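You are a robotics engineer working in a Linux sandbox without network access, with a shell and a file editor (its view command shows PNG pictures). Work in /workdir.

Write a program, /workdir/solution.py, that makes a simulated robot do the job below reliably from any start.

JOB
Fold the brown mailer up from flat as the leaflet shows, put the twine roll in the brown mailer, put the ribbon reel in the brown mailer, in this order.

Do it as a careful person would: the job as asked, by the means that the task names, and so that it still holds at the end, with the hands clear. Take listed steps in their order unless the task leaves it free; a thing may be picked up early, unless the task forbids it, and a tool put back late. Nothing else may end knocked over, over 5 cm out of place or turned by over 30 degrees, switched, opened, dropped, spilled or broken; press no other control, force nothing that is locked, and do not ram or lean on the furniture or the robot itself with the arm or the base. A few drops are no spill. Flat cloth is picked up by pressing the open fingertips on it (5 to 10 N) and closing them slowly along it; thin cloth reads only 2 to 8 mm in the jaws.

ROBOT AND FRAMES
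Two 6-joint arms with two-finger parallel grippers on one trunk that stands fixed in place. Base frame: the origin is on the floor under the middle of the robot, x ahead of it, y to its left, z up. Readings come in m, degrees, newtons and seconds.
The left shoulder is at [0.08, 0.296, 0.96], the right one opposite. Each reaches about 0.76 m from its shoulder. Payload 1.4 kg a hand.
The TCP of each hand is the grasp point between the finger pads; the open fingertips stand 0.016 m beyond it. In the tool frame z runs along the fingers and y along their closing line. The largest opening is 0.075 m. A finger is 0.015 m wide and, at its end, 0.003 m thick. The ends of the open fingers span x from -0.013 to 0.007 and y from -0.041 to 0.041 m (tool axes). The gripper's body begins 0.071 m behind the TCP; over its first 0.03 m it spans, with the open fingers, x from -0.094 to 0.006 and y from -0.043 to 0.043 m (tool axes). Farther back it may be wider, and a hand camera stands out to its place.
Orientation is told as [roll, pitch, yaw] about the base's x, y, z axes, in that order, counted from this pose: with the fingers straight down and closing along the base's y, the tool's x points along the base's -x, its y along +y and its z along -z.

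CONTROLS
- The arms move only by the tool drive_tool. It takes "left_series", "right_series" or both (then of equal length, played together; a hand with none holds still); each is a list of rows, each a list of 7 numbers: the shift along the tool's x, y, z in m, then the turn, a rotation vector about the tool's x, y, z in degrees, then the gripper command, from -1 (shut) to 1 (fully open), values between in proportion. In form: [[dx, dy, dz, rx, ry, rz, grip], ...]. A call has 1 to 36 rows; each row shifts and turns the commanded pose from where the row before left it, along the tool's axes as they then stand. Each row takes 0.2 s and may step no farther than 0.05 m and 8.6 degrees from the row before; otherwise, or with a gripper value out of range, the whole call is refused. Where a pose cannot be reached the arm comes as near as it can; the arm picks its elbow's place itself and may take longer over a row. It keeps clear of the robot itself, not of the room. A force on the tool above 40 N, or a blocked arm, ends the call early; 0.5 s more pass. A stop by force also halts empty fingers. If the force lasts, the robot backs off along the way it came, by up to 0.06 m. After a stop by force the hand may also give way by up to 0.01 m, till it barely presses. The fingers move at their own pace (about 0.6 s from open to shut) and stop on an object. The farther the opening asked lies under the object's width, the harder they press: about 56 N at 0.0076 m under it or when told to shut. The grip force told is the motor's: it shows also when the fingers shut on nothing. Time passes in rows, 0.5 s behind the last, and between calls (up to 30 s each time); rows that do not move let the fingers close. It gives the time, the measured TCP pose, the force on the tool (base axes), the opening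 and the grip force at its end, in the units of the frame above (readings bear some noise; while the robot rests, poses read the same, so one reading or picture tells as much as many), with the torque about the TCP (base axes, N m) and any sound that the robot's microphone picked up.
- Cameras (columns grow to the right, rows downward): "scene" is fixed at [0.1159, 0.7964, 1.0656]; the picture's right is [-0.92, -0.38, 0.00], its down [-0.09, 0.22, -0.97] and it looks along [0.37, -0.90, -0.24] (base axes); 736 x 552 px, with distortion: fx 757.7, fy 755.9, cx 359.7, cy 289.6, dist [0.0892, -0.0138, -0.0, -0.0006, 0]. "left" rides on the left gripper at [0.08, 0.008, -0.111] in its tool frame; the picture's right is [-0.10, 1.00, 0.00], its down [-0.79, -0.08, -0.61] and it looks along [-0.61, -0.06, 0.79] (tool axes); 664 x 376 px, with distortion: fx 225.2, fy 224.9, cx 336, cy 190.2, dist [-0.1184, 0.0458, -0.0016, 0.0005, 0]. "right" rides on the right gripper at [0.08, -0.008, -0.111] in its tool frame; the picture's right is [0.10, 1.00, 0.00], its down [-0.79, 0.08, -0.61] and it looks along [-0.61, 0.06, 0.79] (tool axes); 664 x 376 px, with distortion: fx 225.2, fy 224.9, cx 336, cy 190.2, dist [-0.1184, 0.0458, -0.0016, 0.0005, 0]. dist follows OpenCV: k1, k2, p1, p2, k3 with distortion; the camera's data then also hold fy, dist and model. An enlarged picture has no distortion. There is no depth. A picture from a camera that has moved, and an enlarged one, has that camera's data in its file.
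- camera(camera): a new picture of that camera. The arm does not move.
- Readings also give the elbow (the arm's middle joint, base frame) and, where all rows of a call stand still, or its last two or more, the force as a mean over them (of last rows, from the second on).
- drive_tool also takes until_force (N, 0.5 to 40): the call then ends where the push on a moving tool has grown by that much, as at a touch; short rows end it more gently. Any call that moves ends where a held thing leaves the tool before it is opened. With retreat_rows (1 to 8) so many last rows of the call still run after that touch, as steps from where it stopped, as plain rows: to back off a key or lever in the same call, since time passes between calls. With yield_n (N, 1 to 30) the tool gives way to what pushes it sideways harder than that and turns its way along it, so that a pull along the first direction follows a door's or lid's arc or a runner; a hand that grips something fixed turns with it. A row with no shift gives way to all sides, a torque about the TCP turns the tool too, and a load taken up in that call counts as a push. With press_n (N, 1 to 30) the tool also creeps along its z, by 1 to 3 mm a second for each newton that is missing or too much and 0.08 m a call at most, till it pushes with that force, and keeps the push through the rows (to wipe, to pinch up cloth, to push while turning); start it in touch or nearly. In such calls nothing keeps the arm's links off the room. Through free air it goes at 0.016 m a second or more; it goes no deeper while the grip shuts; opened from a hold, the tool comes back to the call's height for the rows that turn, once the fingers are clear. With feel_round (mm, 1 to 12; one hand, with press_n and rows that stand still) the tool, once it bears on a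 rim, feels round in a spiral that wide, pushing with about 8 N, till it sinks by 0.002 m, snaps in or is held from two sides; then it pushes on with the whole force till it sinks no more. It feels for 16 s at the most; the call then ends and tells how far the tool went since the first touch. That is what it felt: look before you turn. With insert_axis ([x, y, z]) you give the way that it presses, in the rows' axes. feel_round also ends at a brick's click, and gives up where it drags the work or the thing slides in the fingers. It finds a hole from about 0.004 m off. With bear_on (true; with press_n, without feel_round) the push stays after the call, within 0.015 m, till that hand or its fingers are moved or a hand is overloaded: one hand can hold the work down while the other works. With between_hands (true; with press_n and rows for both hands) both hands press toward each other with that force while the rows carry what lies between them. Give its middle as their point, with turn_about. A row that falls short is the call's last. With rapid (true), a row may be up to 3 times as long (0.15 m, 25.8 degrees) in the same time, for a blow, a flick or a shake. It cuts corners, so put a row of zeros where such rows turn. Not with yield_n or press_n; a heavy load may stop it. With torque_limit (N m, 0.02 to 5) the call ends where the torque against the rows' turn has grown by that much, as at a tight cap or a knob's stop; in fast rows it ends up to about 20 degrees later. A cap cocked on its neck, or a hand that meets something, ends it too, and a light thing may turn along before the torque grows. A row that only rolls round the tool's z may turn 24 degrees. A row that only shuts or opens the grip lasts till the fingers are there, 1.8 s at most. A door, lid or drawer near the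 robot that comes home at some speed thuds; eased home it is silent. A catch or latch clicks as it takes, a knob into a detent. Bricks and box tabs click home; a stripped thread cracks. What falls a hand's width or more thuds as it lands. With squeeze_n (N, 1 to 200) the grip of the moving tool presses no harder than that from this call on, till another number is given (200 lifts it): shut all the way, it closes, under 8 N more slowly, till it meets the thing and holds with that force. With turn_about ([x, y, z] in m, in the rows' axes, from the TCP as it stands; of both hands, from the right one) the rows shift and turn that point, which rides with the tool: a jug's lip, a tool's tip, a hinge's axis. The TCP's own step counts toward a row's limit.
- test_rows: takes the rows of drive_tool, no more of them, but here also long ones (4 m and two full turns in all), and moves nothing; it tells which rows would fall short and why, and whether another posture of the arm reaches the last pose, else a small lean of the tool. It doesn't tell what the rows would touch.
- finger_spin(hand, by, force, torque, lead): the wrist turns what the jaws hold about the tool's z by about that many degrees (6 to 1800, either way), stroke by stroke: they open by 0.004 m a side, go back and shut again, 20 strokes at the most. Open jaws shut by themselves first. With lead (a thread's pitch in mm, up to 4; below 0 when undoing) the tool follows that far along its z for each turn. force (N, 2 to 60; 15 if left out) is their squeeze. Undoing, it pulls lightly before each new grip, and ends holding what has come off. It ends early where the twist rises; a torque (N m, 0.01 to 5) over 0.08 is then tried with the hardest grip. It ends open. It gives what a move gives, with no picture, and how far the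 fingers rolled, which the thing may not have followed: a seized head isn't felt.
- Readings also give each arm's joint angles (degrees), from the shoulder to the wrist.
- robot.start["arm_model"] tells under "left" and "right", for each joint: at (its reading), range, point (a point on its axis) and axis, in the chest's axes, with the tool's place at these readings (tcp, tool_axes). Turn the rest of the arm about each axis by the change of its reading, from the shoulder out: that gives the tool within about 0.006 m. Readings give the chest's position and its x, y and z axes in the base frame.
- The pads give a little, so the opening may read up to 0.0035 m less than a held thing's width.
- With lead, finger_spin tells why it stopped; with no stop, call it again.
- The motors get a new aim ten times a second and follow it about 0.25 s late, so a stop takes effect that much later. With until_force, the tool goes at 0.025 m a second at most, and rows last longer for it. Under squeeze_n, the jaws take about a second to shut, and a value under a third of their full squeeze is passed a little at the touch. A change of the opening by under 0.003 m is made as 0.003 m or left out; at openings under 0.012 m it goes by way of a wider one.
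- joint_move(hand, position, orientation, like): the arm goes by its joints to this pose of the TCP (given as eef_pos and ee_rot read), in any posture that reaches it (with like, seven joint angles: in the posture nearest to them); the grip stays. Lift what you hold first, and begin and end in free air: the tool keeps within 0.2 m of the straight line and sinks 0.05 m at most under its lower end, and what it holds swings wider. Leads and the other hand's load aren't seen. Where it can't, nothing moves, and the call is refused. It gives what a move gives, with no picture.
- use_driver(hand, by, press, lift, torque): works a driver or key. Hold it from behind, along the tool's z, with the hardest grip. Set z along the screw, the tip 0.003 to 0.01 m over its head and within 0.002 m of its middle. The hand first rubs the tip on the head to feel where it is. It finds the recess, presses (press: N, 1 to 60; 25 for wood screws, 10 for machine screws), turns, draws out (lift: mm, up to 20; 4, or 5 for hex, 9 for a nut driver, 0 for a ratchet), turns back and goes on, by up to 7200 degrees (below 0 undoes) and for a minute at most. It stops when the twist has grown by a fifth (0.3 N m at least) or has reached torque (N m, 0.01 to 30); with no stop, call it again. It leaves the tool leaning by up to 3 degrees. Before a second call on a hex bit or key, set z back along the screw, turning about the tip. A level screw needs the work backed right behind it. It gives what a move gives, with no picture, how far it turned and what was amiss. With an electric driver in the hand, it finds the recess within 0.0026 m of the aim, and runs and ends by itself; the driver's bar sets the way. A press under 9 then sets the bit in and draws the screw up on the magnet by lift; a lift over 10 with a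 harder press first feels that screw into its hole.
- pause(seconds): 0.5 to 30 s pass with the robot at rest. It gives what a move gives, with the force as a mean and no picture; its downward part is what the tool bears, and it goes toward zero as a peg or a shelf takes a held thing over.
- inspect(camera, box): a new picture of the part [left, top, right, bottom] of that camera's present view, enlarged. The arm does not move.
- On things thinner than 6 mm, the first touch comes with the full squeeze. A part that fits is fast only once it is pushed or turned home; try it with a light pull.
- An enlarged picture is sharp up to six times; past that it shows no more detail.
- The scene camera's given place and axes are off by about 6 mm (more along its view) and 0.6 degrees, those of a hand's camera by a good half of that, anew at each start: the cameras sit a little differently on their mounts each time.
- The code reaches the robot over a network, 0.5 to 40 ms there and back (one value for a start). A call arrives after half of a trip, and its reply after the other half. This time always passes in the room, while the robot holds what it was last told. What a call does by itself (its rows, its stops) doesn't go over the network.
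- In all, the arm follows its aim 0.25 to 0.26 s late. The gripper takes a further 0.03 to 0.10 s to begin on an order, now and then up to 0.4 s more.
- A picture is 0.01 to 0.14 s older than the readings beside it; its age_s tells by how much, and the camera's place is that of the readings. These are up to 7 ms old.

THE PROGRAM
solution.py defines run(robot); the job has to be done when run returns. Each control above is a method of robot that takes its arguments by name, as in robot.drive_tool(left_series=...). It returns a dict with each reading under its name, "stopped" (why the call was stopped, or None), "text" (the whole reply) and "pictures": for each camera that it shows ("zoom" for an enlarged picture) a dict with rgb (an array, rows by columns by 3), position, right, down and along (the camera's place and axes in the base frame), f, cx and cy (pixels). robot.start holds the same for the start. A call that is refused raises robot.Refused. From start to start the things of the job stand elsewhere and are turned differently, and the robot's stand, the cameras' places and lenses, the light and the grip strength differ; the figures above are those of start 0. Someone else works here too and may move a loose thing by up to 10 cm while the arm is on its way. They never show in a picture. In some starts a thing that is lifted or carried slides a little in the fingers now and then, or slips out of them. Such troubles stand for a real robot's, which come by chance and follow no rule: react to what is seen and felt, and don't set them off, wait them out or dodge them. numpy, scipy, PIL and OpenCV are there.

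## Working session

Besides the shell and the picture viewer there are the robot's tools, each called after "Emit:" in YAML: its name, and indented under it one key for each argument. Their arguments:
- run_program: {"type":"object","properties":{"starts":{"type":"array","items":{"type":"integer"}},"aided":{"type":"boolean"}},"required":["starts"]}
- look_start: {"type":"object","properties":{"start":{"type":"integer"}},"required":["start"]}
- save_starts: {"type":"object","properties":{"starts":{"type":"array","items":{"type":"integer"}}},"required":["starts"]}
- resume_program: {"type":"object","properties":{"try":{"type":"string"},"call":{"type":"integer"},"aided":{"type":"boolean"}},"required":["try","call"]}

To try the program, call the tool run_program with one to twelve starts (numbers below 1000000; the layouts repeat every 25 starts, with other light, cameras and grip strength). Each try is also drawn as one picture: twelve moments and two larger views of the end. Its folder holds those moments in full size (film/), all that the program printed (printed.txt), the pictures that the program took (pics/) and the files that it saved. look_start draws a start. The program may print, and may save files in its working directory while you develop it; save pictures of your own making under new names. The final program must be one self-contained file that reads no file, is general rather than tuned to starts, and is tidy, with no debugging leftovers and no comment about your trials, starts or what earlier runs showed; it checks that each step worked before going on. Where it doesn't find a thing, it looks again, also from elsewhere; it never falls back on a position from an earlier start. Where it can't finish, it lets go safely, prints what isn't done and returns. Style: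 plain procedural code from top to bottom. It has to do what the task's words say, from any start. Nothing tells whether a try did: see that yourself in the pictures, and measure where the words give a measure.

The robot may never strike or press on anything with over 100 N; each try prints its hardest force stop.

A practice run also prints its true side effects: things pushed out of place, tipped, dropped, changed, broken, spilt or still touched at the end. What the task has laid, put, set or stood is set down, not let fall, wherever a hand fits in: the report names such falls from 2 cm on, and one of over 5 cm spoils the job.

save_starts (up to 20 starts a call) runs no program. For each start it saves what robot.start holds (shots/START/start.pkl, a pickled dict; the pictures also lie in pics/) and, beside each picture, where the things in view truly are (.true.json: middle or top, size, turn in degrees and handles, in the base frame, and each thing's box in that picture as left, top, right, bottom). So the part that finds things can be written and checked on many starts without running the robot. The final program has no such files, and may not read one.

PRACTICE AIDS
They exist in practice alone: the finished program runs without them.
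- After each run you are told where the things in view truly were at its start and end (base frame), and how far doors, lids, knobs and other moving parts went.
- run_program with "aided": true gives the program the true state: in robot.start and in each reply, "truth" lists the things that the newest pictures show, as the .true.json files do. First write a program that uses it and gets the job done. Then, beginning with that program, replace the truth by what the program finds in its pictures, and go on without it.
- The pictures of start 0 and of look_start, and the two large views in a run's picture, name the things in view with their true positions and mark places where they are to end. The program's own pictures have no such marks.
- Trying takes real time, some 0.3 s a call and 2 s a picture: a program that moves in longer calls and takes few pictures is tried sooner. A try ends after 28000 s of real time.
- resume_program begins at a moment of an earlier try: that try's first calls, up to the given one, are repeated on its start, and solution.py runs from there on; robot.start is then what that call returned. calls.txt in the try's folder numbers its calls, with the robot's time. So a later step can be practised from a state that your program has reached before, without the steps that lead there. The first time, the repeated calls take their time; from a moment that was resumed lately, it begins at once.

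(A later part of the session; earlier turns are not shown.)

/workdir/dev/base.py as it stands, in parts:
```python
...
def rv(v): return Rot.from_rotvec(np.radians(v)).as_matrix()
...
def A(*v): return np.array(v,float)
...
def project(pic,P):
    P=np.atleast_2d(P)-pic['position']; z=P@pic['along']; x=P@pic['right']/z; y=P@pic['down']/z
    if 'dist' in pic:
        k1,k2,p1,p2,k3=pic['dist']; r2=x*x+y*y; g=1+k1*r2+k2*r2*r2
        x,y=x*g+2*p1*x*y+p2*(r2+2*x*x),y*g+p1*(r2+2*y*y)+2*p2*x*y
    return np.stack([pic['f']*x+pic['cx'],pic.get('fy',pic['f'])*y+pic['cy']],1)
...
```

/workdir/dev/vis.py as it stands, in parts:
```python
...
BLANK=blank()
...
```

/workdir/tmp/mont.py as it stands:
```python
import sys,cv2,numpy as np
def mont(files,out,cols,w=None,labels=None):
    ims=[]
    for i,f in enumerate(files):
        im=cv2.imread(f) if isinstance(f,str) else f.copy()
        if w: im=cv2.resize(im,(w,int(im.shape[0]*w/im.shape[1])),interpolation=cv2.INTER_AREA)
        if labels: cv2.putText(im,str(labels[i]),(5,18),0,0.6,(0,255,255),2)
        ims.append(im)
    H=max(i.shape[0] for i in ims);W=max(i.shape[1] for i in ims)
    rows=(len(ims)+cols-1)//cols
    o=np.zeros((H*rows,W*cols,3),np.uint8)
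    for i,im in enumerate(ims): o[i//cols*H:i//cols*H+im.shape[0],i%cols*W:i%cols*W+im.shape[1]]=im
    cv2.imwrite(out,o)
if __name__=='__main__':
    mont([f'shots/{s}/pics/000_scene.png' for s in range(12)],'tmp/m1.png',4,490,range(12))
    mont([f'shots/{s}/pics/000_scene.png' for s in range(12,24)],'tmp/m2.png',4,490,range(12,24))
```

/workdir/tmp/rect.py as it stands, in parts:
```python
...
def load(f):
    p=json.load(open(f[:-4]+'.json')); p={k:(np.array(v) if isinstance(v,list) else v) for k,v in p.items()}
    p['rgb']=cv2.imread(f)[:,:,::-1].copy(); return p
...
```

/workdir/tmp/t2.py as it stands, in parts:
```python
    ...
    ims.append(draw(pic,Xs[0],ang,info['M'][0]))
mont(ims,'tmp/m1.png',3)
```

```bash
cd /workdir; cat dev/vis.py; cat dev/e11.py dev/e12.py dev/e15.py
```

```text
TABLE=0.74
THICK=0.003
def blank():
    ear=[(85,54.4),(127.6,54.6),(131.3,58.5),(131.3,86.5),(106.6,100.5),(85,102.2)]
    wing=[(77,107),(83.9,108.2),(91.4,111.7),(99.5,118.5),(107.6,128.1),(120.1,148.7),(120,180.8),(77,196.6)]
    tuck=[(72,204.5),(72,228),(70.6,236.1),(65.8,243.4),(58.6,248),(50.6,249.7)]
    notch=[(10.9,-104),(9.6,-98.6),(5.5,-94.6),(0,-93.2)]
    def both(half): return half+[(-u,v) for u,v in half[::-1] if u]
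    P={'base':(None,(0,0),(1,0),both([(88.2,-51.5),(88.2,51.5)])),
       'front':('base',(0,-51.5),(-1,0),both(notch[::-1][:]+[(85,-104),(85,-51.5)])),
       'back':('base',(0,51.5),(1,0),both([(84.8,51.5),(84.8,104.5)])),
       'lid':('back',(0,104.5),(1,0),both([(77,104.5),(77,204.5)])),
       'tuck':('lid',(0,204.5),(1,0),both(tuck))}
    for n,s in (('left',-1),('right',1)):
        for name,parent,u0,poly in (
            ('front ear','front',85,[(u,-v) for u,v in ear]),('back ear','back',85,ear),('wing','lid',77,wing),
            ('outer','base',88.2,[(88.2,-51.5),(94,-52.7),(141.3,-52.7),(141.3,52.7),(94,52.7),(88.2,51.5)]),
            ('top',n+' outer',141.3,[(141.3,-48.8),(148.2,-48.4),(148.2,48.4),(141.3,48.8)]),
            ('inner',n+' top',148.2,[(148.2,-48.4),(197.8,-45.6),(197.8,-10),(200.6,-8),(200.6,8),(197.8,10),(197.8,45.6),(148.2,48.4)])):
            P[n+' '+name]=(parent,(s*u0,0),(0,-s),[(s*u,v) for u,v in poly])
    out={}
    for n,(parent,pt,ax,poly) in P.items():
        poly=np.array(poly)/1000
        if np.sum(poly[:,0]*np.roll(poly[:,1],-1)-poly[:,1]*np.roll(poly[:,0],-1))<0: poly=poly[::-1]
        loops=[poly]
        if n=='base': loops+=[(A([-2.35,10.85],[2.35,10.85],[2.35,-10.85],[-2.35,-10.85])+[u,0])/1000 for u in (-81.2,81.2)]
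        pts=[];tan=[]
        for loop in loops:
            for a,b in zip(loop,np.roll(loop,-1,0)):
                L=np.linalg.norm(b-a); k=max(1,int(round(L/0.004)))
                pts+=[a+(b-a)*(i+.5)/k for i in range(k)]; tan+=[(b-a)/L]*k
        z=lambda q,h: np.c_[q,np.full(len(q),h)]
        out[n]=dict(parent=parent,pt=A(pt[0]/1000,pt[1]/1000,THICK/2),ax=A(*ax,0),loops=[z(l,THICK/2) for l in loops],
                    pts=z(np.array(pts),THICK/2),tan=z(np.array(tan),0),chain=([] if parent is None else out[parent]['chain']+[n]))
    return out
BLANK=blank()
def panels(ang,X=None):
    T={}
    for n,p in BLANK.items():
        if p['parent'] is None: T[n]=(np.eye(3),np.zeros(3)) if X is None else X; continue
        R,t=T[p['parent']]; Q=cv2.Rodrigues(p['ax']*np.radians(ang.get(n,0.)))[0]
        T[n]=(R@Q,t+R@(p['pt']-Q@p['pt']))
    return T
def rays(pic,px):
    K=A([pic['f'],0,pic['cx']],[0,pic.get('fy',pic['f']),pic['cy']],[0,0,1])
    q=cv2.undistortPointsIter(np.array(px,float).reshape(-1,1,2),K,np.array(pic.get('dist',np.zeros(5)),float),None,None,(3,20,1e-6))[:,0]
    return q[:,:1]*pic['right']+q[:,1:]*pic['down']+pic['along']
def seen(pic,P,margin=0):
    d=np.atleast_2d(P)-pic['position']; z=d@pic['along']; H,W=pic['rgb'].shape[:2]
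    q=project(pic,P)
    return (z>0.02)&(np.linalg.norm(d,axis=1)<2.4*z)&(q[:,0]>margin)&(q[:,0]<W-1-margin)&(q[:,1]>margin)&(q[:,1]<H-1-margin)
def colours(pic):
    if 'warm' not in pic:
        im=cv2.GaussianBlur(pic['rgb'].astype(np.float32),(0,0),0.8)
        L=np.log(im+3)-np.log(pic.get('white',np.ones(3))).astype(np.float32)
        pic['warm']=L[...,0]-L[...,2]; pic['red']=L[...,0]-L[...,1]; pic['light']=im.mean(2)
        pic['card']=np.clip((pic['warm']+0.02)/0.38,0,1)*np.clip((0.52-pic['red'])/0.2,0,1)
    return pic
def pick(im,q):
    q=np.asarray(q,np.float32); s=q.shape[:-1]; q=q.reshape(s[0],-1,2)
    return cv2.remap(im,q[...,0],q[...,1],cv2.INTER_LINEAR,borderMode=cv2.BORDER_REPLICATE).reshape(s)
def outline_mask(pic,T):
    m=np.zeros(pic['rgb'].shape[:2],np.uint8)
    for n,p in BLANK.items():
        R,t=T[n]
        for side in (-.5,.5):
            polys=[]
            for l in p['loops']:
                l=(l[:,None]+(np.roll(l,-1,0)-l)[:,None]*np.arange(6)[None,:,None]/6).reshape(-1,3)
                P=(l+A(0,0,side*THICK))@R.T+t; d=P-pic['position']; z=d@pic['along']
                P=P+np.maximum(np.linalg.norm(d-z[:,None]*pic['along'],axis=1)/2.3+1e-3-z,0)[:,None]*pic['along']
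                polys.append(np.round(project(pic,P)*8).astype(np.int32))
            cv2.fillPoly(m,polys,1,shift=3)
    return m.astype(np.float32)
def edge_matches(pic,T,reach):
    colours(pic); mask=outline_mask(pic,T)
    names=[];P=[];N=[];Tn=[];Z=[]
    for n,p in BLANK.items():
        R,t=T[n]; P.append(p['pts']@R.T+t); Tn.append(p['tan']@R.T); Z.append(np.tile(R[:,2],(len(p['pts']),1))); names+=[n]*len(p['pts'])
    P,Tn,Z,names=np.vstack(P),np.vstack(Tn),np.vstack(Z),np.array(names); N=np.cross(Tn,Z)
    ok=seen(pic,P,4); P,Tn,Z,N,names=P[ok],Tn[ok],Z[ok],N[ok],names[ok]
    if len(P)<5: return P,np.zeros((0,2)),np.zeros((0,2)),names
    view=np.cross(Tn,P-pic['position']); view*=np.sign(np.sum(view*N,1))[:,None]
    P=P+Z*(np.sign(np.sum(view*Z,1))*THICK/2)[:,None]
    q=project(pic,P); n=project(pic,P+1e-4*view/np.linalg.norm(view,axis=1)[:,None])-q
    t=project(pic,P+1e-4*Tn)-q; t/=np.linalg.norm(t,axis=1)[:,None]+1e-12
    n-=t*np.sum(n*t,1)[:,None]; n/=np.linalg.norm(n,axis=1)[:,None]+1e-12
    ok=(pick(mask,q+2.5*n)<.3)&(pick(mask,q+4*n)<.3)&(pick(mask,q-2*n)>.5)
    P,q,n,t,names=P[ok],q[ok],n[ok],t[ok],names[ok]
    if len(P)<5: return P,q,n,names
    w=4; s=np.arange(-reach-w,reach+w+.1,.5); k=2*w
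    Q=q[:,None]+s[None,:,None]*n[:,None]
    prof=sum(pick(pic['card'],Q+j*t[:,None]) for j in (-1.5,0,1.5))/3
    cs=np.cumsum(np.c_[np.zeros(len(P)),prof],1); i=np.arange(k,len(s)-k)
    inside=(cs[:,i]-cs[:,i-k])/k; outside=(cs[:,i+k+1]-cs[:,i+1])/k
    step=inside-outside
    best=np.argmax(step*(1-0.3*(s[i]/reach)**2),1); r=np.arange(len(P)); c=i[best]
    win=prof[r[:,None],c[:,None]+np.arange(-k,k+1)]
    hi,lo=win[:,:3].mean(1),win[:,-3:].mean(1)
    at=s[c]+0.5*(np.clip((win-lo[:,None])/np.maximum(hi-lo,.05)[:,None],0,1).sum(1)-k-.5)
    e=q+at[:,None]*n
    H,W=mask.shape
    lit_out,lit_in=pick(pic['light'],e+5*n),pick(pic['light'],e-5*n)
    hand=(pick(pic['warm'],e+5*n)>-0.04)&(pick(pic['warm'],e+5*n)<0.3)&(lit_out<0.8*lit_in)
    ok=(step[r,best]>0.4)&(hi>0.6)&~hand&(e[:,0]>4)&(e[:,0]<W-5)&(e[:,1]>4)&(e[:,1]<H-5)
    if 'own' in pic: ok&=pick(pic['own'],e)<0.5
    return P[ok],e[ok],n[ok],names[ok]
def fit(pics,Xs,ang,free={},pose_sd=(0.02,5),reaches=(24,24,16,10,6,4,3,3),share=False):
    ang=dict(ang); a0=dict(ang); Xs=list(Xs); fr=list(free); nb=1 if share else len(pics); n=6*nb+len(fr)
    x=np.zeros(n)
    sd=np.r_[np.tile(np.r_[[pose_sd[0]]*3,[np.radians(pose_sd[1])]*3],nb),np.radians([free[k] for k in fr])]
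    for reach in reaches:
        M=[edge_matches(p,panels(ang,Xs[0 if share else i]),int(np.ceil(reach*(max(1,p['f']/400) if reach>4 else 1)))) for i,p in enumerate(pics)]
        Js=[];rs=[]
        for i,(pic,(P,e,nm,names)) in enumerate(zip(pics,M)):
            if len(P)<5: continue
            b=0 if share else i; T=panels(ang,Xs[b]); q=project(pic,P)
            G=np.stack([np.sum((project(pic,P+1e-5*d)-q)*nm,1)/1e-5 for d in np.eye(3)],1)
            J=np.zeros((len(P),n)); J[:,6*b:6*b+3]=G; J[:,6*b+3:6*b+6]=np.cross(P-pic['position'] if not share else P-pics[0]['position'],G)
            for j,k in enumerate(fr):
                R,t=T[k]; m=np.isin(names,[c for c in BLANK if k in BLANK[c]['chain']])
                J[m,6*nb+j]=np.sum(np.cross(R@BLANK[k]['ax'],P[m]-(R@BLANK[k]['pt']+t))*G[m],1)
            sc=max(1,pic['f']/400)
            Js.append(J/sc); rs.append(np.sum((e-q)*nm,1)/sc)
        if not Js: return Xs,ang,dict(n=0,rms=9,sd={k:99 for k in fr},hits={},M=M)
        J,r=np.vstack(Js),np.concatenate(rs); d=np.zeros(n); sig=max(0.6,reach/6)
        for it in range(8):
            w=1/(1+((r-J@d)/(sig*(3 if it<2 else 1)))**2)**(1 if it<5 else 2)/(3*sig)**2
            Hm=J.T@(J*w[:,None])+np.diag(sd**-2.); d=np.linalg.solve(Hm,J.T@(w*r)-x/sd**2)
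        x+=d
        for b in range(nb):
            Q=cv2.Rodrigues(d[6*b+3:6*b+6])[0]; c=pics[b]['position']; R,t=Xs[b]
            Xs[b]=(Q@R,c+Q@(t-c)+d[6*b:6*b+3])
        for j,k in enumerate(fr): ang[k]=ang.get(k,0.)+np.degrees(d[6*nb+j])
    res=r-J@d; good=np.abs(res)<1.5; C=np.linalg.inv(Hm)
    names=np.concatenate([m[3] for m in M if len(m[0])>=5])[good]
    return Xs,ang,dict(n=int(good.sum()),rms=float(np.sqrt(np.mean(res[good]**2))) if good.any() else 9,all=len(r),
        sd={k:np.degrees(np.sqrt(C[6*nb+j,6*nb+j])) for j,k in enumerate(fr)},hits={k:int(np.sum(names==k)) for k in BLANK},M=M,C=C)
def top_view(pic,layer,z,x0=0.1,x1=0.9,y0=-0.6,y1=0.7,res=0.004):
    X,Y=np.meshgrid(np.arange(x0,x1,res),np.arange(y0,y1,res),indexing='ij')
    P=np.stack([X.ravel(),Y.ravel(),np.full(X.size,z)],1)
    return pick(layer,project(pic,P).reshape(*X.shape,2)),seen(pic,P,2).reshape(X.shape)
def find_flat(pic):
    colours(pic); res=0.004
    dark=(pic['warm']>-0.05)&(pic['warm']<0.2)&(pic['light']<0.75*np.median(pic['light'][pic['card']>0.8]))
    v,ok=top_view(pic,np.where(dark,0,2*pic['card']-1).astype(np.float32),TABLE+THICK)
    v=np.pad(np.where(ok,v,0).astype(np.float32),70); best=(-1e9,)
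    for yaw in range(0,360,4):
        R=rv([0,0,yaw]); m=np.zeros((141,141),np.uint8)
        for p in BLANK.values(): cv2.fillPoly(m,[np.round(((p['loops'][0]@R.T)[:,1::-1]/res+70)*8).astype(np.int32)],1,shift=3)
        k=2.*m-cv2.dilate(m,np.ones((11,11)))
        c=cv2.matchTemplate(v,k.astype(np.float32),cv2.TM_CCORR)/np.abs(k).sum()
        i,j=np.unravel_index(np.argmax(c),c.shape)
        if c[i,j]>best[0]: best=(c[i,j],(R,A(0.1+i*res,-0.6+j*res,TABLE)))
    return best
def tilt_of(h):
    R=S['X'][0].T@here(h)[1]; return np.degrees(np.arcsin(R[2,1]))
def wid(h): return S['last'][h+'_width']*1000
def crack(h,u,top,N=25,sq=18):
    RR=ori(0,0,3.5); tip=(-4,15,16); v0=-108+37.5+15
    go(h,wp(h,(u,v0,30),RR,tip,75),wp(h,(u,v0,10),RR,tip,75),still=1)
    go(h,wp(h,(u,v0,2.1),RR,tip,F=(0,0,-3)),step=.004)
    go(h,wp(h,(u,v0,2.1),RR,tip,F=(0,0,-N)),step=.012,still=1); rep(f'press {tilt_of(h):.1f}',h,tip)
    grip(h,-1,squeeze_n=sq,still=1); w=wid(h); rep(f"squeeze {w:.1f} {S['last'][h+'_grip_force']}",h,tip)
    a=A(-104+w,3); way=[]
    for th in np.arange(5,top+1,5):
        b=A(-51.5-52.5*np.cos(np.radians(th)),1.5+52.5*np.sin(np.radians(th))); d=a-b
        t=np.degrees(np.arctan2(d[1],d[0])); tp=(-4,np.linalg.norm(d)/2+1.5,16)
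        way.append(wp(h,(u,a[0]+1.5,3),ori(0,0,t),tp,F=(0,0,-N)))
    go(h,*way,step=.05); rep(f"th{th} t{t:.1f} {tilt_of(h):.1f} w{wid(h):.1f}/{np.linalg.norm(d):.1f}",h,tp)
    snap(h)
    go(h,wp(h,(u,a[0]+1.5,3),ori(0,0,t),tp,75),step=.03,still=1); rep('open')
    go(h,wp(h,(u,v0,90),RR,tip,75),still=1); rep('up')
def run(robot):
    begin(robot,22); snap('right'); S['X']=(rv([0,0,-50]),A(.396,-.056,.74))
    jmove('right',A(.3,-.35,.95),R0)
    h='left'
    jmove(h,*wp(h,(-30,-55,90),ori())); snap(h)
    crack(h,-30,35)
def tilt_of(h):
    R=S['X'][0].T@here(h)[1]; return np.degrees(np.arcsin(R[2,1]))
def wid(h): return S['last'][h+'_width']*1000
def onwall(th,r): return (-51.5-r*np.cos(np.radians(th)),1.5+r*np.sin(np.radians(th)))
def stroke(h,u,va,N=22,sq=14,top=29):
    tp=lambda w:(-4,w/2+1.5,16)
    go(h,wp(h,(u,va,50),ori(),tp(75),75),wp(h,(u,va,10),ori(),tp(75),75),still=1)
    go(h,wp(h,(u,va,3),ori(),tp(75),F=(0,0,-3)),step=.004)
    go(h,wp(h,(u,va,3),ori(),tp(75),F=(0,0,-N)),step=.012); rep(f'press {tilt_of(h):.1f}',h,tp(75))
    grip(h,-1,squeeze_n=sq,still=1); w=wid(h); rep(f"  squeeze {w:.1f}",h,tp(w))
    if w<25: return True
    go(h,*[wp(h,(u,va,3),ori(0,0,-t),tp(w-t*.45),F=(0,0,-N)) for t in np.linspace(0,top,7)[1:]],step=.05); w=wid(h); rep(f"  top {tilt_of(h):.1f} w{w:.1f}",h,tp(w))
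    go(h,wp(h,(u,va,3),ori(0,0,-top),tp(w),F=(0,0,-5)),wp(h,(u,va,10),ori(0,0,-top/2),tp(75),75),step=.03,still=1); rep('  open')
def run(robot):
    begin(robot,22); snap('left'); S['X']=(rv([0,0,-50]),A(.396,-.056,.74))
    h='left'; u=-30; mid=(-4,0,16); r=30
    for va in (-30,-27,-22,-15):
        if stroke(h,u,va): break
    go(h,wp(h,(u,-62,25),ori(),mid,75),still=1); rep('pre')
    go(h,wp(h,(u,*onwall(90,r)),ori(),mid,0),step=.004,still=2,squeeze_n=200); rep(f'pinch {wid(h):.1f}',h,mid)
    def to(*ths,**kw): go(h,*[wp(h,(u,*onwall(t,r)),ori(0,0,90-t),mid,0,F=(0,0,-2)) for t in ths],still=1,**kw); rep(f"to {ths[-1]} {90-tilt_of(h):.1f} {np.round(S['X'][0].T@S['last'][h+'_torque'],2)}",h,mid)
    X0=S['X']; way=[]
    for s in np.linspace(0,1,11)[1:]:
        S['X']=(rv([0,0,-50+55*s]),X0[1]+s*A(0.02,-.01,0)); way.append(wp(h,(u,*onwall(90,r)),ori(),mid,0))
    go(h,*way,still=1); rep('turned',h,mid); snap(h)
    def free(t):
        go(h,wp(h,(u,*onwall(t,r)),ori(0,0,90-t),mid,55),still=2); rep(f'   free')
        go(h,wp(h,(u,*onwall(t,r)),ori(0,0,90-t),mid,0),still=2)
    to(80,75); free(75)
    to(90,100,110,120); to(110,100,90); free(90)
    to(100,110,120,130,140,150); to(140,130,120,110,100); free(100)
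    to(90,80); free(80)
    to(70,65); free(65)
    to(80,90,100,110); to(100); free(100)
    snap(h)
def onwall(th,r): return (-51.5-r*np.cos(np.radians(th)),1.5+r*np.sin(np.radians(th)))
def run(robot):
    begin(robot,22); S['X']=(rv([0,0,-50]),A(.396,-.056,.74))
    p,R=S['cmd']['left']; go('left',(p+[0,0,.1],R,1)); 
    jmove('left',A(.3,.25,.95),R0)
    h='right'; u=26; RR=ori(0,0,25); tip=(-4,3,16)
    jmove(h,*wp(h,(u,-130,110),RR,tip)); snap(h); retruth(); rep('start')
    RL=ori(-10,20,-15); tl=(1,0,16)
    jmove('left',*wp('left',(-30,42,80),RL,tl))
    go('left',wp('left',(-30,42,10),RL,tl,0),still=1)
    go('left',wp('left',(-30,42,3),RL,tl,F=(0,0,-2)),step=.004)
    go('left',wp('left',(-30,42,3),RL,tl,F=(0,0,-15)),step=.008,still=1); rep('Lpress','left',tl)
    def w(th,T,r=40):
        c,s=np.cos(np.radians(th)),np.sin(np.radians(th)); v,z=onwall(th,r)
        return wp(h,(u,v-1.5*s,z-1.5*c),RR,tip,0,F=(0,T*s,T*c))
    def to(tag,*a): go(h,*a,still=1); rep(tag,h,tip)
    go(h,wp(h,(u,-110,35),RR,tip,0))
    go(h,w(55,0),w(70,1),w(90,3))
    def over(): to('over',w(90,1),w(110,3),w(130,3),w(147,3))
    def free(): to('   free',w(130,1),w(110,0),w(90,0),w(70,0),w(60,0))
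    over(); free()
    for i in range(3): over(); free()
    for n in (1,1,4):
        over()
        for i in range(n): S['last']=robot.pause(seconds=30)
        rep(f'held {n}'); free()
    for i in range(4): S['last']=robot.pause(seconds=30); rep('wait')
```

View /workdir/start0/pics/000_scene.png

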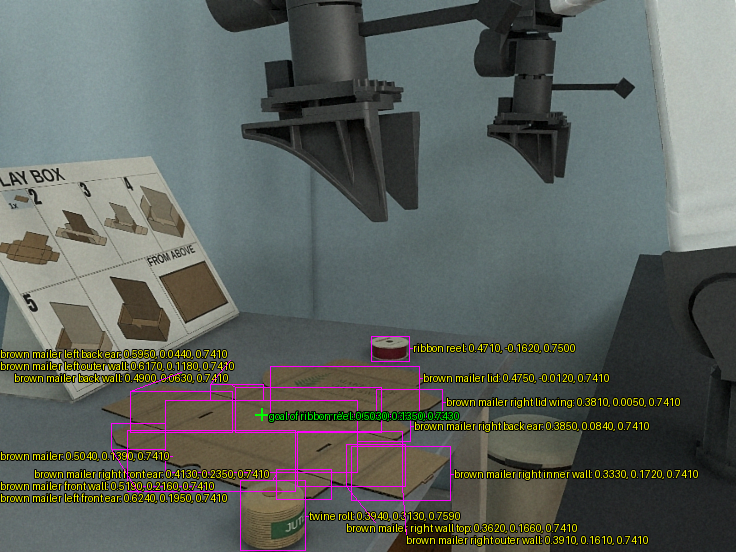

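```bash
cd /workdir; ls runs tmp | head -100; ls runs/026_start22 runs/026_start22/pics; cat runs/026_start22/calls.txt | head -20; cat shots/22/*.true.json | head -c 200; ls shots/22 shots/22/pics; python3 -c "
import pickle,json
s=pickle.load(open('shots/22/start.pkl','rb'))
print(s.keys()); print(json.dumps(s['arm_model'])[:3000])"
```

```text
runs:
002_start1
004_start21
005_start16
006_start17
007_start3
008_start1
009_start10
009_start22
010_start10
011_start10
012_start10
013_start10
014_start10
015_start10
016_start22
017_start22
018_start22
019_start22
020_start22
021_start22
022_start22
023_start17
023_start22
024_start22
025_start22
026_start22

tmp:
009_start10.pkl
009_start22.pkl
col.py
geo.py
m1.png
m2.png
mont.py
rect.png
rect.py
sum.py
t1.py
t2.py
t3.py
t4.py
t5.py
t6.py
zm.py
runs/026_start22:
calls.txt
film
film.png
pics
printed.txt
solution.py

runs/026_start22/pics:
068_right.json
068_right.png
1 1.7 s joint_move
2 3.1 s joint_move
3 3.2 s camera
4 4.9 s drive_tool
5 7.4 s drive_tool
6 9.8 s drive_tool
7 12.0 s drive_tool
8 14.1 s drive_tool
9 16.3 s drive_tool
10 16.3 s camera
11 17.4 s joint_move
12 18.8 s joint_move
13 18.8 s camera
14 20.3 s drive_tool
15 21.9 s drive_tool
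16 23.8 s drive_tool
17 30.3 s drive_tool
18 32.3 s drive_tool
19 32.3 s camera
20 33.8 s drive_tool
shots/22:
pics
start.pkl

shots/22/pics:
000_left.json
000_left.png
000_left.true.json
000_right.json
000_right.png
000_right.true.json
000_scene.json
000_scene.png
000_scene.true.json
dict_keys(['stopped', 'text', 'time_s', 'left_eef_pos', 'left_ee_rot', 'left_ft_force', 'left_torque', 'left_width', 'left_grip_force', 'left_joint angles', 'left_elbow', 'right_eef_pos', 'right_ee_rot', 'right_ft_force', 'right_torque', 'right_width', 'right_grip_force', 'right_joint angles', 'right_elbow', 'chest position', 'chest axes', 'pictures', 'arm_model'])
{"left": {"at": [-29.78, 25.3, 0.0, 79.93, 73.95, 91.26, -29.64], "range": [[-148.0, 173.0], [-88.0, 118.0], [0.0, 0.0], [2.0, 175.0], [-88.0, 88.0], [2.0, 178.0], [-118.0, 118.0]], "point": [[0.06, 0.3, -0.0409], [0.0774, 0.3099, 0.0], [0.0774, 0.3099, 0.0], [0.1753, 0.3659, 0.2387], [0.3941, 0.4912, 0.2322], [0.4293, 0.5114, 0.1588], [0.3951, 0.4927, 0.123]], "axis": [[0.0, 0.0, -1.0], [-0.4967, 0.8679, 0.0], [0.0, 0.0, 0.0], [-0.4967, 0.8679, 0.0], [-0.4967, 0.8679, 0.0], [0.8678, 0.4966, 0.0144], [-0.0016, -0.0262, 0.9997]], "slides": [false, false, false, false, false, false, false], "tcp": [0.3513, 0.496, -0.0081], "tool_axes": [[-1.0, -0.0026, -0.0017], [-0.0027, 0.9997, 0.0262], [0.0016, 0.0262, -0.9997]]}, "right": {"at": [-41.69, 24.45, 0.0, 80.93, 73.94, 90.19, -41.61], "range": [[-148.0, 173.0], [-88.0, 118.0], [0.0, 0.0], [2.0, 175.0], [-88.0, 88.0], [2.0, 178.0], [-118.0, 118.0]], "point": [[0.06, -0.3, -0.0409], [0.075, -0.3133, 0.0], [0.075, -0.3133, 0.0], [0.1565, -0.3859, 0.2403], [0.3448, -0.5536, 0.2332], [0.375, -0.5805, 0.1597], [0.3457, -0.5546, 0.1239]], "axis": [[0.0, 0.0, 1.0], [0.6651, 0.7468, 0.0], [0.0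, 0.0, 0.0], [0.6651, 0.7468, 0.0], [0.6651, 0.7468, 0.0], [-0.7467, 0.665, -0.0119], [0.0066, -0.0104, -0.9999]], "slides": [false, false, false, false, false, false, false], "tcp": [0.3026, -0.5559, -0.0073], "tool_axes": [[-1.0, 0.0013, -0.0066], [0.0013, 0.9999, -0.0104], [0.0066, -0.0104, -0.9999]]}}cat: 'shots/22/*.true.json': No such file or directory
```

```bash
cd /workdir; cat tmp/sum.py | head -30; python3 - <<'E'
import json,glob
seen={}
for s in range(25):
    T={}
    for f in glob.glob(f'shots/{s}/pics/*.true.json'):
        d=json.load(open(f)); d=d if isinstance(d,list) else d.get('things',d)
        for t in d: T[t['name']]=t
    for k in T: seen.setdefault(k,[]).append(s)
    if s==0: print(json.dumps({k:v for k,v in T.items() if not k.startswith('brown mailer ')})[:2500])
print({k:len(v) for k,v in seen.items()})
E
cat tmp/rect.py
```

```text
import json,glob,pickle
for s in range(40):
    try: st=pickle.load(open(f'shots/{s}/start.pkl','rb'))
    except: continue
    T={}
    for c in ['scene','left','right']:
        for t in json.load(open(f'shots/{s}/pics/000_{c}.true.json'))['things']: T[t['name']]=t
    o=f'{s}: '
    for n,t in T.items():
        if 'mailer ' in n: continue
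        o+=f"{n} {t.get('centre')} {t.get('size')} {t.get('yaw')} | "
    print(o, st['pictures']['scene']['position'], st['chest position'])
{"brown mailer": {"name": "brown mailer", "centre": [0.504, 0.139, 0.741], "size": [0.176, 0.103, 0.003], "yaw": 169.0, "tilt": 0, "foot_top_z": [0.74, 0.743], "box": [268, 155, 322, 230]}, "twine roll": {"name": "twine roll", "centre": [0.394, 0.313, 0.759], "size": [0.05, 0.05, 0.038], "yaw": -74.0, "tilt": 0, "foot_top_z": [0.74, 0.778], "box": [365, 129, 396, 162]}, "ribbon reel": {"name": "ribbon reel", "centre": [0.471, -0.162, 0.75], "size": [0.054, 0.054, 0.02], "yaw": -115.0, "tilt": 0, "foot_top_z": [0.74, 0.76], "box": [142, 179, 172, 204]}}
{'brown mailer': 25, 'twine roll': 25, 'brown mailer inside': 25, 'ribbon reel': 25, 'brown mailer right inner wall': 16, 'brown mailer right wall top': 16, 'brown mailer right front ear': 14, 'brown mailer right outer wall': 14, 'brown mailer right back ear': 17, 'brown mailer front wall': 14, 'brown mailer right lid wing': 15, 'brown mailer back wall': 16, 'brown mailer lid': 14, 'brown mailer left front ear': 15, 'brown mailer left outer wall': 14, 'brown mailer left back ear': 12, 'wooden tray': 13, 'brown mailer left lid wing': 10, 'brown mailer left inner wall': 14, 'brown mailer left wall top': 13, 'brown mailer tuck flap': 10}
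exec(open('dev/base.py').read())
import json
def load(f):
    p=json.load(open(f[:-4]+'.json')); p={k:(np.array(v) if isinstance(v,list) else v) for k,v in p.items()}
    p['rgb']=cv2.imread(f)[:,:,::-1].copy(); return p
if __name__=='__main__':
    ps=[load(f'runs/005_start16/pics/00{i}_zoom.png') for i in range(1,6)]
    k=4; U,V=np.meshgrid(np.arange(-220*k,220*k)/k,np.arange(265*k,-120*k,-1)/k)
    def rect(c,yaw):
        P=np.stack([U.ravel(),V.ravel(),0*U.ravel()+3],1)/1000@rv([0,0,yaw]).T+c
        out=None
        for p in ps:
            q=project(p,P).astype(np.float32).reshape(*U.shape,2)
            im=cv2.remap(p['rgb'],q[...,0],q[...,1],cv2.INTER_CUBIC); ok=(q[...,0]>2)&(q[...,0]<p['rgb'].shape[1]-3)&(q[...,1]>2)&(q[...,1]<p['rgb'].shape[0]-3)
            if out is None: out=im
            else: out[ok]=im[ok]
        return out
    out=rect(A(.416,.137,.74),29)
    cv2.imwrite('tmp/rect.png',out[:,:,::-1])
```

```bash
cd /workdir; cat > tmp/lay.py <<'E'
exec(open('dev/base.py').read()); exec(open('dev/vis.py').read())
import json,glob
tiles=[]
for s in range(25):
    T={}
    for f in glob.glob(f'shots/{s}/pics/*.true.json'):
        for t in json.load(open(f))['things']: T[t['name']]=t
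    st=pickle.load(open(f'shots/{s}/start.pkl','rb'))
    res=0.0034
    X,Y=np.meshgrid(np.arange(0.9,0.15,-res),np.arange(0.75,-0.6,-res),indexing='ij')
    P=np.stack([X.ravel(),Y.ravel(),np.full(X.size,.74)],1); im=np.zeros((*X.shape,3),np.uint8)
    for c in ('scene','left','right'):
        p=st['pictures'][c]; q=project(p,P).astype(np.float32).reshape(*X.shape,2); ok=seen(p,P,2).reshape(X.shape)
        v=cv2.remap(p['rgb'],q[...,0],q[...,1],cv2.INTER_LINEAR)
        if c!='scene': ok&=(q[...,1]<250)&(np.linalg.norm(P-p['position'],axis=1).reshape(X.shape)<0.62)
        im[ok]=v[ok]
    im=np.ascontiguousarray(im[:,:,::-1])
    px=lambda p:(int((0.75-p[1])/res),int((0.9-p[0])/res))
    m=T['brown mailer']; R=rv([0,0,m['yaw']])
    for p in BLANK.values(): cv2.polylines(im,[np.array([px(q) for q in p['loops'][0]@R.T+m['centre']])],True,(0,255,255),1)
    for n,col in (('twine roll',(0,255,0)),('ribbon reel',(0,0,255))): cv2.circle(im,px(T[n]['centre']),8,col,2)
    if 'wooden tray' in T:
        t=T['wooden tray']; R=rv([0,0,t['yaw']]); cv2.polylines(im,[np.array([px(R@A(a*.1175,b*.1175,0)+t['centre']) for a,b in ((1,1),(1,-1),(-1,-1),(-1,1))])],True,(255,0,255),1)
    cv2.circle(im,px((.42,0)),int(.26/res),(255,255,255),1)
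    cv2.putText(im,str(s),(5,18),0,.6,(255,255,255),2)
    tiles.append(im)
cv2.imwrite('tmp/m1.png',np.vstack([np.hstack(tiles[i*5:i*5+5]) for i in range(5)]))
E
python3 tmp/lay.py
```

```text
(no output)
```

View /workdir/tmp/m1.png

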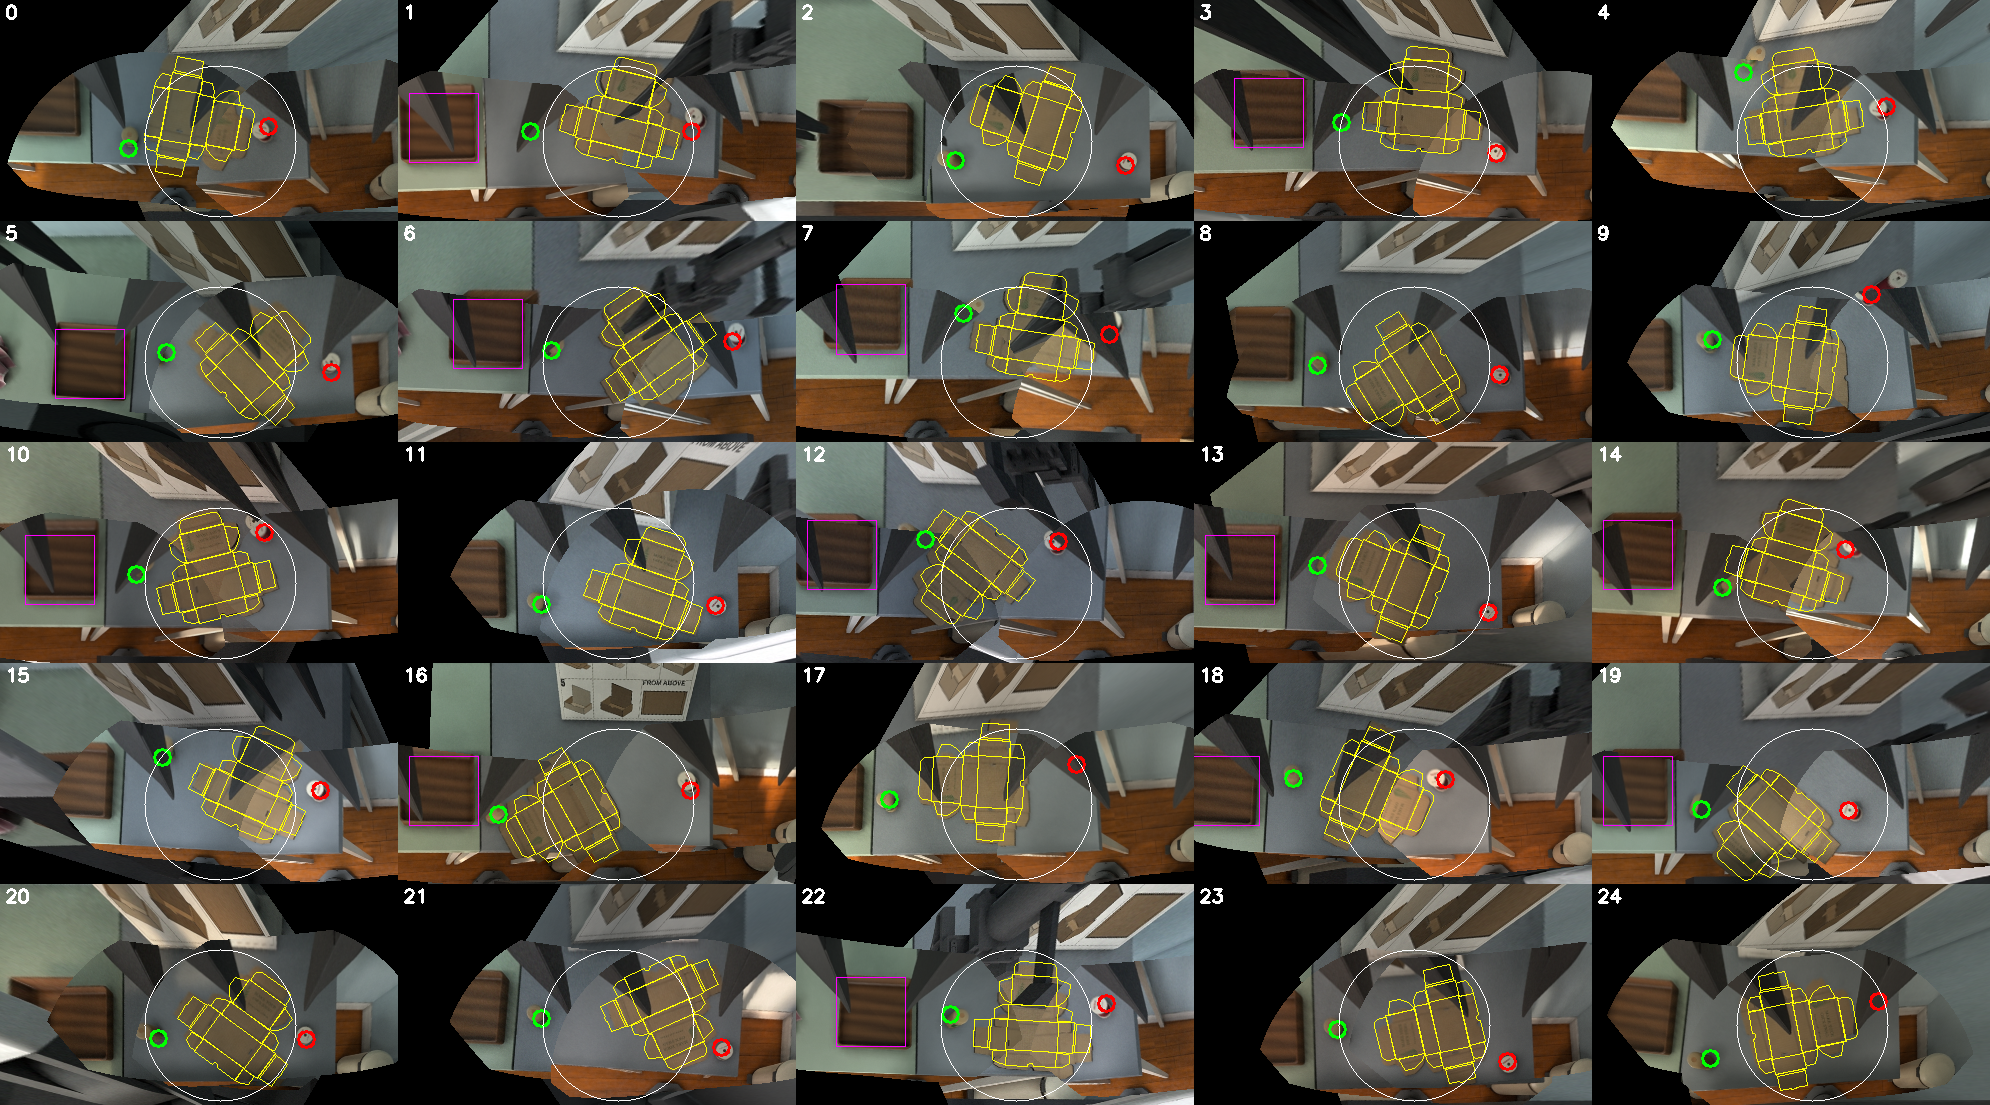

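```bash
cd /workdir; cat dev/e3.py; cat tmp/t3.py; cat tmp/t4.py; cat tmp/zm.py; cat dev/dbg.py; python3 tmp/t4.py 2>&1 | tail -30
```

```text
def aim(d,y):
    d=A(*d); d/=np.linalg.norm(d); y=A(*y); y-=d*(y@d); y/=np.linalg.norm(y)
    return np.stack([np.cross(y,d),y,d],1)
def run(robot):
    init(robot); arm_init(robot.start); rng=np.random.default_rng(1); data=[]
    home={h:meas(h) for h in ('left','right')}
    for h,s in (('left',1),('right',-1)):
        jmove(h,A(.36,s*.08,.87),rpy2R([0,0,0])); n=0
        while n<26:
            p=A(rng.uniform(.3,.48),s*rng.uniform(-.04,.16),rng.uniform(.80,.88))
            R=rv([s*rng.uniform(-40,10),rng.uniform(-30,15),0])@rpy2R([0,0,s*rng.uniform(-100,40)])
            q,m=ik(h,p,R)
            cam=p+R@A(.08,0,-.111); al=R@A(-.5,0,.86); hit=cam-al*(cam[2]-.74)/al[2]
            if m<10 or np.linalg.norm(hit[:2]-A(.44,0))>.13: continue
            go(h,(p,R,-1),still=2); n+=1
            for k in range(1 if n%4 else 5):
                if k:
                    d=[A(0,.03,0),A(0,-.03,0),A(.03,0,0),A(-.03,0,0)][k-1]
                    go(h,(p+d,R),(p,R),step=0.01,still=2)
                data.append((h,k,S['cmd'][h],meas(h),joints(h),snap(h)))
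        jmove(h,*home[h])
    pickle.dump((data,{k:v for k,v in robot.start.items()}),open('cal.pkl','wb'))
for f in ('base','kin','vis','dbg'): exec(open(f'dev/{f}.py').read())
import sys
from scipy.optimize import least_squares
np.set_printoptions(precision=1,suppress=True,linewidth=160)
for run,c,yaw in (('009_start10',A(.405,.015,.74),-76),('009_start22',A(.383,-.053,.74),-93)):
    data,st=pickle.load(open(f'runs/{run}/cal.pkl','rb')); arm_init(st); out=[]
    for h,k,cmd,me,q,pic in data:
        sc,X=find_flat(pic); Xs,_,info=fit([pic],[X],{}); R,t=Xs[0]
        Rw=rv([0,0,yaw])@R.T; tw=c-Rw@t
        out.append((h,k,cmd,me,q,(Rw@me[0]+tw,Rw@me[1]),info['n'],info['rms']))
    pickle.dump((out,st),open(f'tmp/{run}.pkl','wb'))
    for h,k,cmd,me,q,tr,n,rms in out[:14]+out[50:59]:
        print(h,k,q,'cmd err',(me[0]-cmd[0])*1000,'true-read',(tr[0]-me[0])*1000,torv(tr[1]@me[1].T),n,round(rms,2))
for f in ('base','kin'): exec(open(f'dev/{f}.py').read())
from scipy.optimize import least_squares
np.set_printoptions(precision=2,suppress=True,linewidth=170)
def grav(h,q):
    P,Q,pts,axs=fk(h,q,True)
    ms=[(1.2,(pts[1]+pts[2])/2,1),(1.0,(pts[2]+pts[3])/2,2),(.45,pts[3]*.3+pts[4]*.7,3),(.4,pts[5],4),(.6,P+Q@A(-.04,0,-.085),5)]
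    return np.array([sum(axs[j]@np.cross(c-pts[j],A(0,0,-9.8*m)) for m,c,k in ms if k>=j) for j in range(6)])
for run in ('009_start10','009_start22'):
  out,st=pickle.load(open(f'tmp/{run}.pkl','rb')); arm_init(st)
  for h in ('left','right'):
    D=[o for o in out if o[0]==h and o[6]>140]
    G=[grav(h,o[4]) for o in D]
    sg=[np.sign(ik(h,*o[2],o[4])[0]-o[4]) for o in D]
    for mode in (0,1,2,3):
        def res(x):
            r=[]
            for o,g,s in zip(D,G,sg):
                dq=x[:6]+(mode>=1)*x[15:21]*g+(mode>=2)*x[21:27]*np.tanh(g/.05)+(mode>=3)*x[27:33]*s
                p0,R0_=fk(h,o[4]); p,R=fk(h,o[4]+dq); p=p-p0+o[3][0]; R=R@R0_.T@o[3][1]
                Rc=rv(x[9:12]); c=A(.08,0,-.111); p=p+R@(x[6:9]/1000+c-Rc@c); R=R@Rc
                Rm=rv([0,0,x[14]]); c=A(.4,0,0); tp=Rm@(o[5][0]-c)+c+A(x[12],x[13],0)/1000; tR=Rm@o[5][1]
                r+=[*((tp-p)*1000),*(torv(tR@R.T)*4)]
            return np.r_[r,x[:6]/3,x[6:9]/4,x[9:12]/.4,x[12:14]/.4,x[14]/.3,x[15:21]/.5,x[21:33]/.5]
        s=least_squares(res,np.zeros(33)); r=s.fun[:6*len(D)].reshape(-1,6); x=s.x
        print(run,h,mode,'rms mm',r[:,:3].std(0),'deg',r[:,3:].std(0)/4, *(['\n  off',x[:6],'cam',x[6:12],'\n  compl',x[15:21],'play',x[21:27],'dir',x[27:]] if mode in(0,3) else []))
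import sys,glob,cv2,numpy as np
sys.path.insert(0,'/workdir/tmp')
from mont import mont
run=sys.argv[1] if len(sys.argv)>1 and sys.argv[1]!='-' else sorted(glob.glob('/workdir/runs/*'),key=lambda s:int(s.split('/')[-1].split('_')[0]))[-1]
if not run.startswith('/'): run=glob.glob(f'/workdir/runs/{run}*')[0]
pat=sys.argv[2] if len(sys.argv)>2 else '*'
cols=int(sys.argv[3]) if len(sys.argv)>3 else 4
w=int(sys.argv[4]) if len(sys.argv)>4 else 490
f=[x for x in sorted(glob.glob(f'{run}/pics/{pat}.png')) if '/000_' not in x] if '/' not in pat else sorted(glob.glob(f'{run}/{pat}.png'))
if len(sys.argv)>5: f=eval('f['+sys.argv[5]+']')
ims=[]
for x in f:
    im=cv2.imread(x).astype(float); g=np.log(0.45)/np.log(max(im.mean(),10)/255); ims.append((255*(im/255)**min(g,1)).astype(np.uint8))
mont(ims,'/workdir/tmp/m1.png',cols,w,[x.split('/')[-1][:-4] for x in f]); print(run,len(f))
def draw(pic,X,ang,M=None,k=1):
    im=pic['rgb'].astype(float); g=np.log(0.45)/np.log(max(im.mean(),10)/255); im=(255*(im/255)**min(g,1)).astype(np.uint8)
    im=cv2.resize(im[:,:,::-1],None,fx=k,fy=k); T=panels(ang,X)
    for n,p in BLANK.items():
        R,t=T[n]
        for l in p['loops']:
            l=(l[:,None]+(np.roll(l,-1,0)-l)[:,None]*np.arange(6)[None,:,None]/6).reshape(-1,3)
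            P=(l+A(0,0,THICK/2))@R.T+t; ok=seen(pic,P,-30); q=np.round(((project(pic,P)+.5)*k-.5)*8).astype(np.int32)
            for i in range(len(q)):
                if ok[i] and ok[i-1]: cv2.line(im,tuple(map(int,q[i])),tuple(map(int,q[i-1])),(255,255,0),1,cv2.LINE_AA,3)
    if M is not None:
        for e in M[1]: cv2.circle(im,(int((e[0]+.5)*k),int((e[1]+.5)*k)),1,(0,0,255),-1)
    return im
  compl [0. 0. 0. 0. 0. 0.] play [0. 0. 0. 0. 0. 0.] dir [0. 0. 0. 0. 0. 0.]
009_start10 left 1 rms mm [0.86 0.99 0.39] deg [0.11 0.1  0.12]
009_start10 left 2 rms mm [0.81 0.98 0.4 ] deg [0.11 0.1  0.11]
009_start10 left 3 rms mm [0.6  0.78 0.35] deg [0.12 0.1  0.08] 
  off [ 0.45  0.36 -0.86  0.55  1.94  0.95] cam [ 1.47  3.62 -3.64  0.11  0.47 -0.1 ] 
  compl [-0.   -0.    0.13  0.46  0.14 -0.  ] play [-0.    0.01 -0.02  0.16  0.1  -0.03] dir [-0.1  -0.03 -0.01 -0.01  0.05  0.  ]
009_start10 right 0 rms mm [1.04 1.52 0.67] deg [0.16 0.13 0.12] 
  off [-0.69  0.79 -0.7   2.3   0.89  1.49] cam [-2.51 -0.1   3.57  0.01 -0.44  0.02] 
  compl [0. 0. 0. 0. 0. 0.] play [0. 0. 0. 0. 0. 0.] dir [0. 0. 0. 0. 0. 0.]
009_start10 right 1 rms mm [0.83 1.44 0.51] deg [0.15 0.16 0.12]
009_start10 right 2 rms mm [0.82 1.42 0.52] deg [0.15 0.16 0.12]
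009_start10 right 3 rms mm [0.74 1.2  0.51] deg [0.14 0.16 0.12] 
  off [-0.73  1.09 -1.69  2.24  0.91  1.39] cam [-2.47 -0.05  4.41 -0.04 -0.43  0.02] 
  compl [-0.   -0.03  0.15  0.49 -0.81  0.01] play [-0.    0.03 -0.05  0.14  0.09  0.11] dir [-0.12 -0.02  0.02 -0.   -0.04 -0.02]
009_start22 left 0 rms mm [1.06 0.89 1.28] deg [0.13 0.1  0.16] 
  off [-0.03 -0.58  1.76 -2.99 -1.13  1.37] cam [ 4.06  5.43 -8.26 -0.49 -0.17 -0.14] 
  compl [0. 0. 0. 0. 0. 0.] play [0. 0. 0. 0. 0. 0.] dir [0. 0. 0. 0. 0. 0.]
009_start22 left 1 rms mm [0.91 0.85 1.02] deg [0.13 0.14 0.16]
009_start22 left 2 rms mm [0.9  0.83 1.01] deg [0.14 0.13 0.16]
009_start22 left 3 rms mm [0.82 0.64 1.02] deg [0.14 0.13 0.13] 
  off [-0.05 -1.73  1.38 -3.04 -1.17  1.37] cam [ 4.09  5.41 -7.49 -0.48 -0.14 -0.14] 
  compl [ 0.    0.1   0.13 -0.01 -0.09  0.02] play [-0.   -0.05  0.04  0.08  0.08  0.36] dir [-0.09 -0.01  0.   -0.    0.01 -0.  ]
009_start22 right 0 rms mm [1.74 1.26 0.45] deg [0.17 0.21 0.45] 
  off [-0.83  0.29  0.34  0.46 -0.28  4.6 ] cam [ 0.87  1.31  5.83 -0.05 -0.12  0.05] 
  compl [0. 0. 0. 0. 0. 0.] play [0. 0. 0. 0. 0. 0.] dir [0. 0. 0. 0. 0. 0.]
009_start22 right 1 rms mm [1.64 1.2  0.53] deg [0.16 0.21 0.45]
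009_start22 right 2 rms mm [1.64 1.2  0.52] deg [0.16 0.21 0.44]
009_start22 right 3 rms mm [1.64 0.98 0.48] deg [0.16 0.22 0.41] 
  off [-0.86  0.12 -0.86  0.37 -0.31  4.54] cam [ 0.75  1.3   6.21 -0.04 -0.13  0.05] 
  compl [-0.    0.02  0.25  0.14 -0.17  0.02] play [ 0.    0.   -0.02  0.17  0.08  0.39] dir [-0.1  -0.03  0.   -0.01  0.01  0.07]
```

```bash
cd /workdir; cat tmp/col.py; python3 tmp/col.py 2>&1 | head -70; cat tmp/t2.py | head -40
```

```text
exec(open('dev/base.py').read())
import json
for s in range(0,40,2):
    st=pickle.load(open(f'shots/{s}/start.pkl','rb')); T={}
    for c in ['scene','left','right']:
        for t in json.load(open(f'shots/{s}/pics/000_{c}.true.json'))['things']: T[t['name']]=t
    ims=[]
    for c in ('left','right','scene'):
        im=cv2.GaussianBlur(st['pictures'][c]['rgb'].astype(np.float32),(0,0),1)+4
        L=np.log(im); a=L[...,0]-L[...,1]; b=L[...,1]-L[...,2]
        H=np.histogram2d(b.ravel(),a.ravel(),bins=160,range=[[-.4,1.2],[-.4,1.2]])[0][::-1]
        H=np.clip(np.log1p(H)*30,0,255).astype(np.uint8); H[:,40]=80;H[120]=80
        ims.append(H)
    if s==0: rows_=[]
    rows_.append(np.hstack(ims))
cv2.imwrite('tmp/m1.png',np.vstack([np.hstack(rows_[i:i+4]) for i in range(0,20,4)]))
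for f in ('base','kin','vis','dbg'): exec(open(f'dev/{f}.py').read())
import json,time,sys
sys.path.insert(0,'tmp')
from mont import mont
ims=[]
for s in (0,2,18,38,17,9):
  st=pickle.load(open(f'shots/{s}/start.pkl','rb'))
  for c in ('left','right'):
    pic=st['pictures'][c]; t0=time.time(); sc,X=find_flat(pic); t1=time.time()
    Xs,ang,info=fit([pic],[X],{})
    print(s,c,round(sc,2),X[1].round(3),Xs[0][1].round(3),torv(Xs[0][0]).round(1),info['n'],round(info['rms'],2),round(t1-t0,2),round(time.time()-t1,2))
    ims.append(draw(pic,Xs[0],ang,info['M'][0]))
mont(ims,'tmp/m1.png',3)
```

```bash
cd /workdir; python3 - <<'E'
import sys; sys.path.insert(0,'tmp')
import cv2,numpy as np
from mont import mont
ims=[];ls=[]
for s in (0,3,5,8,12,16,19,21,27,30,33,38):
    for c in ('left',) if s%2==0 else ('right',):
        ims.append(cv2.imread(f'shots/{s}/pics/000_{c}.png')); ls.append(f'{s}{c}')
mont(ims,'tmp/m1.png',3,600,ls)
E
```

```text
(no output)
```

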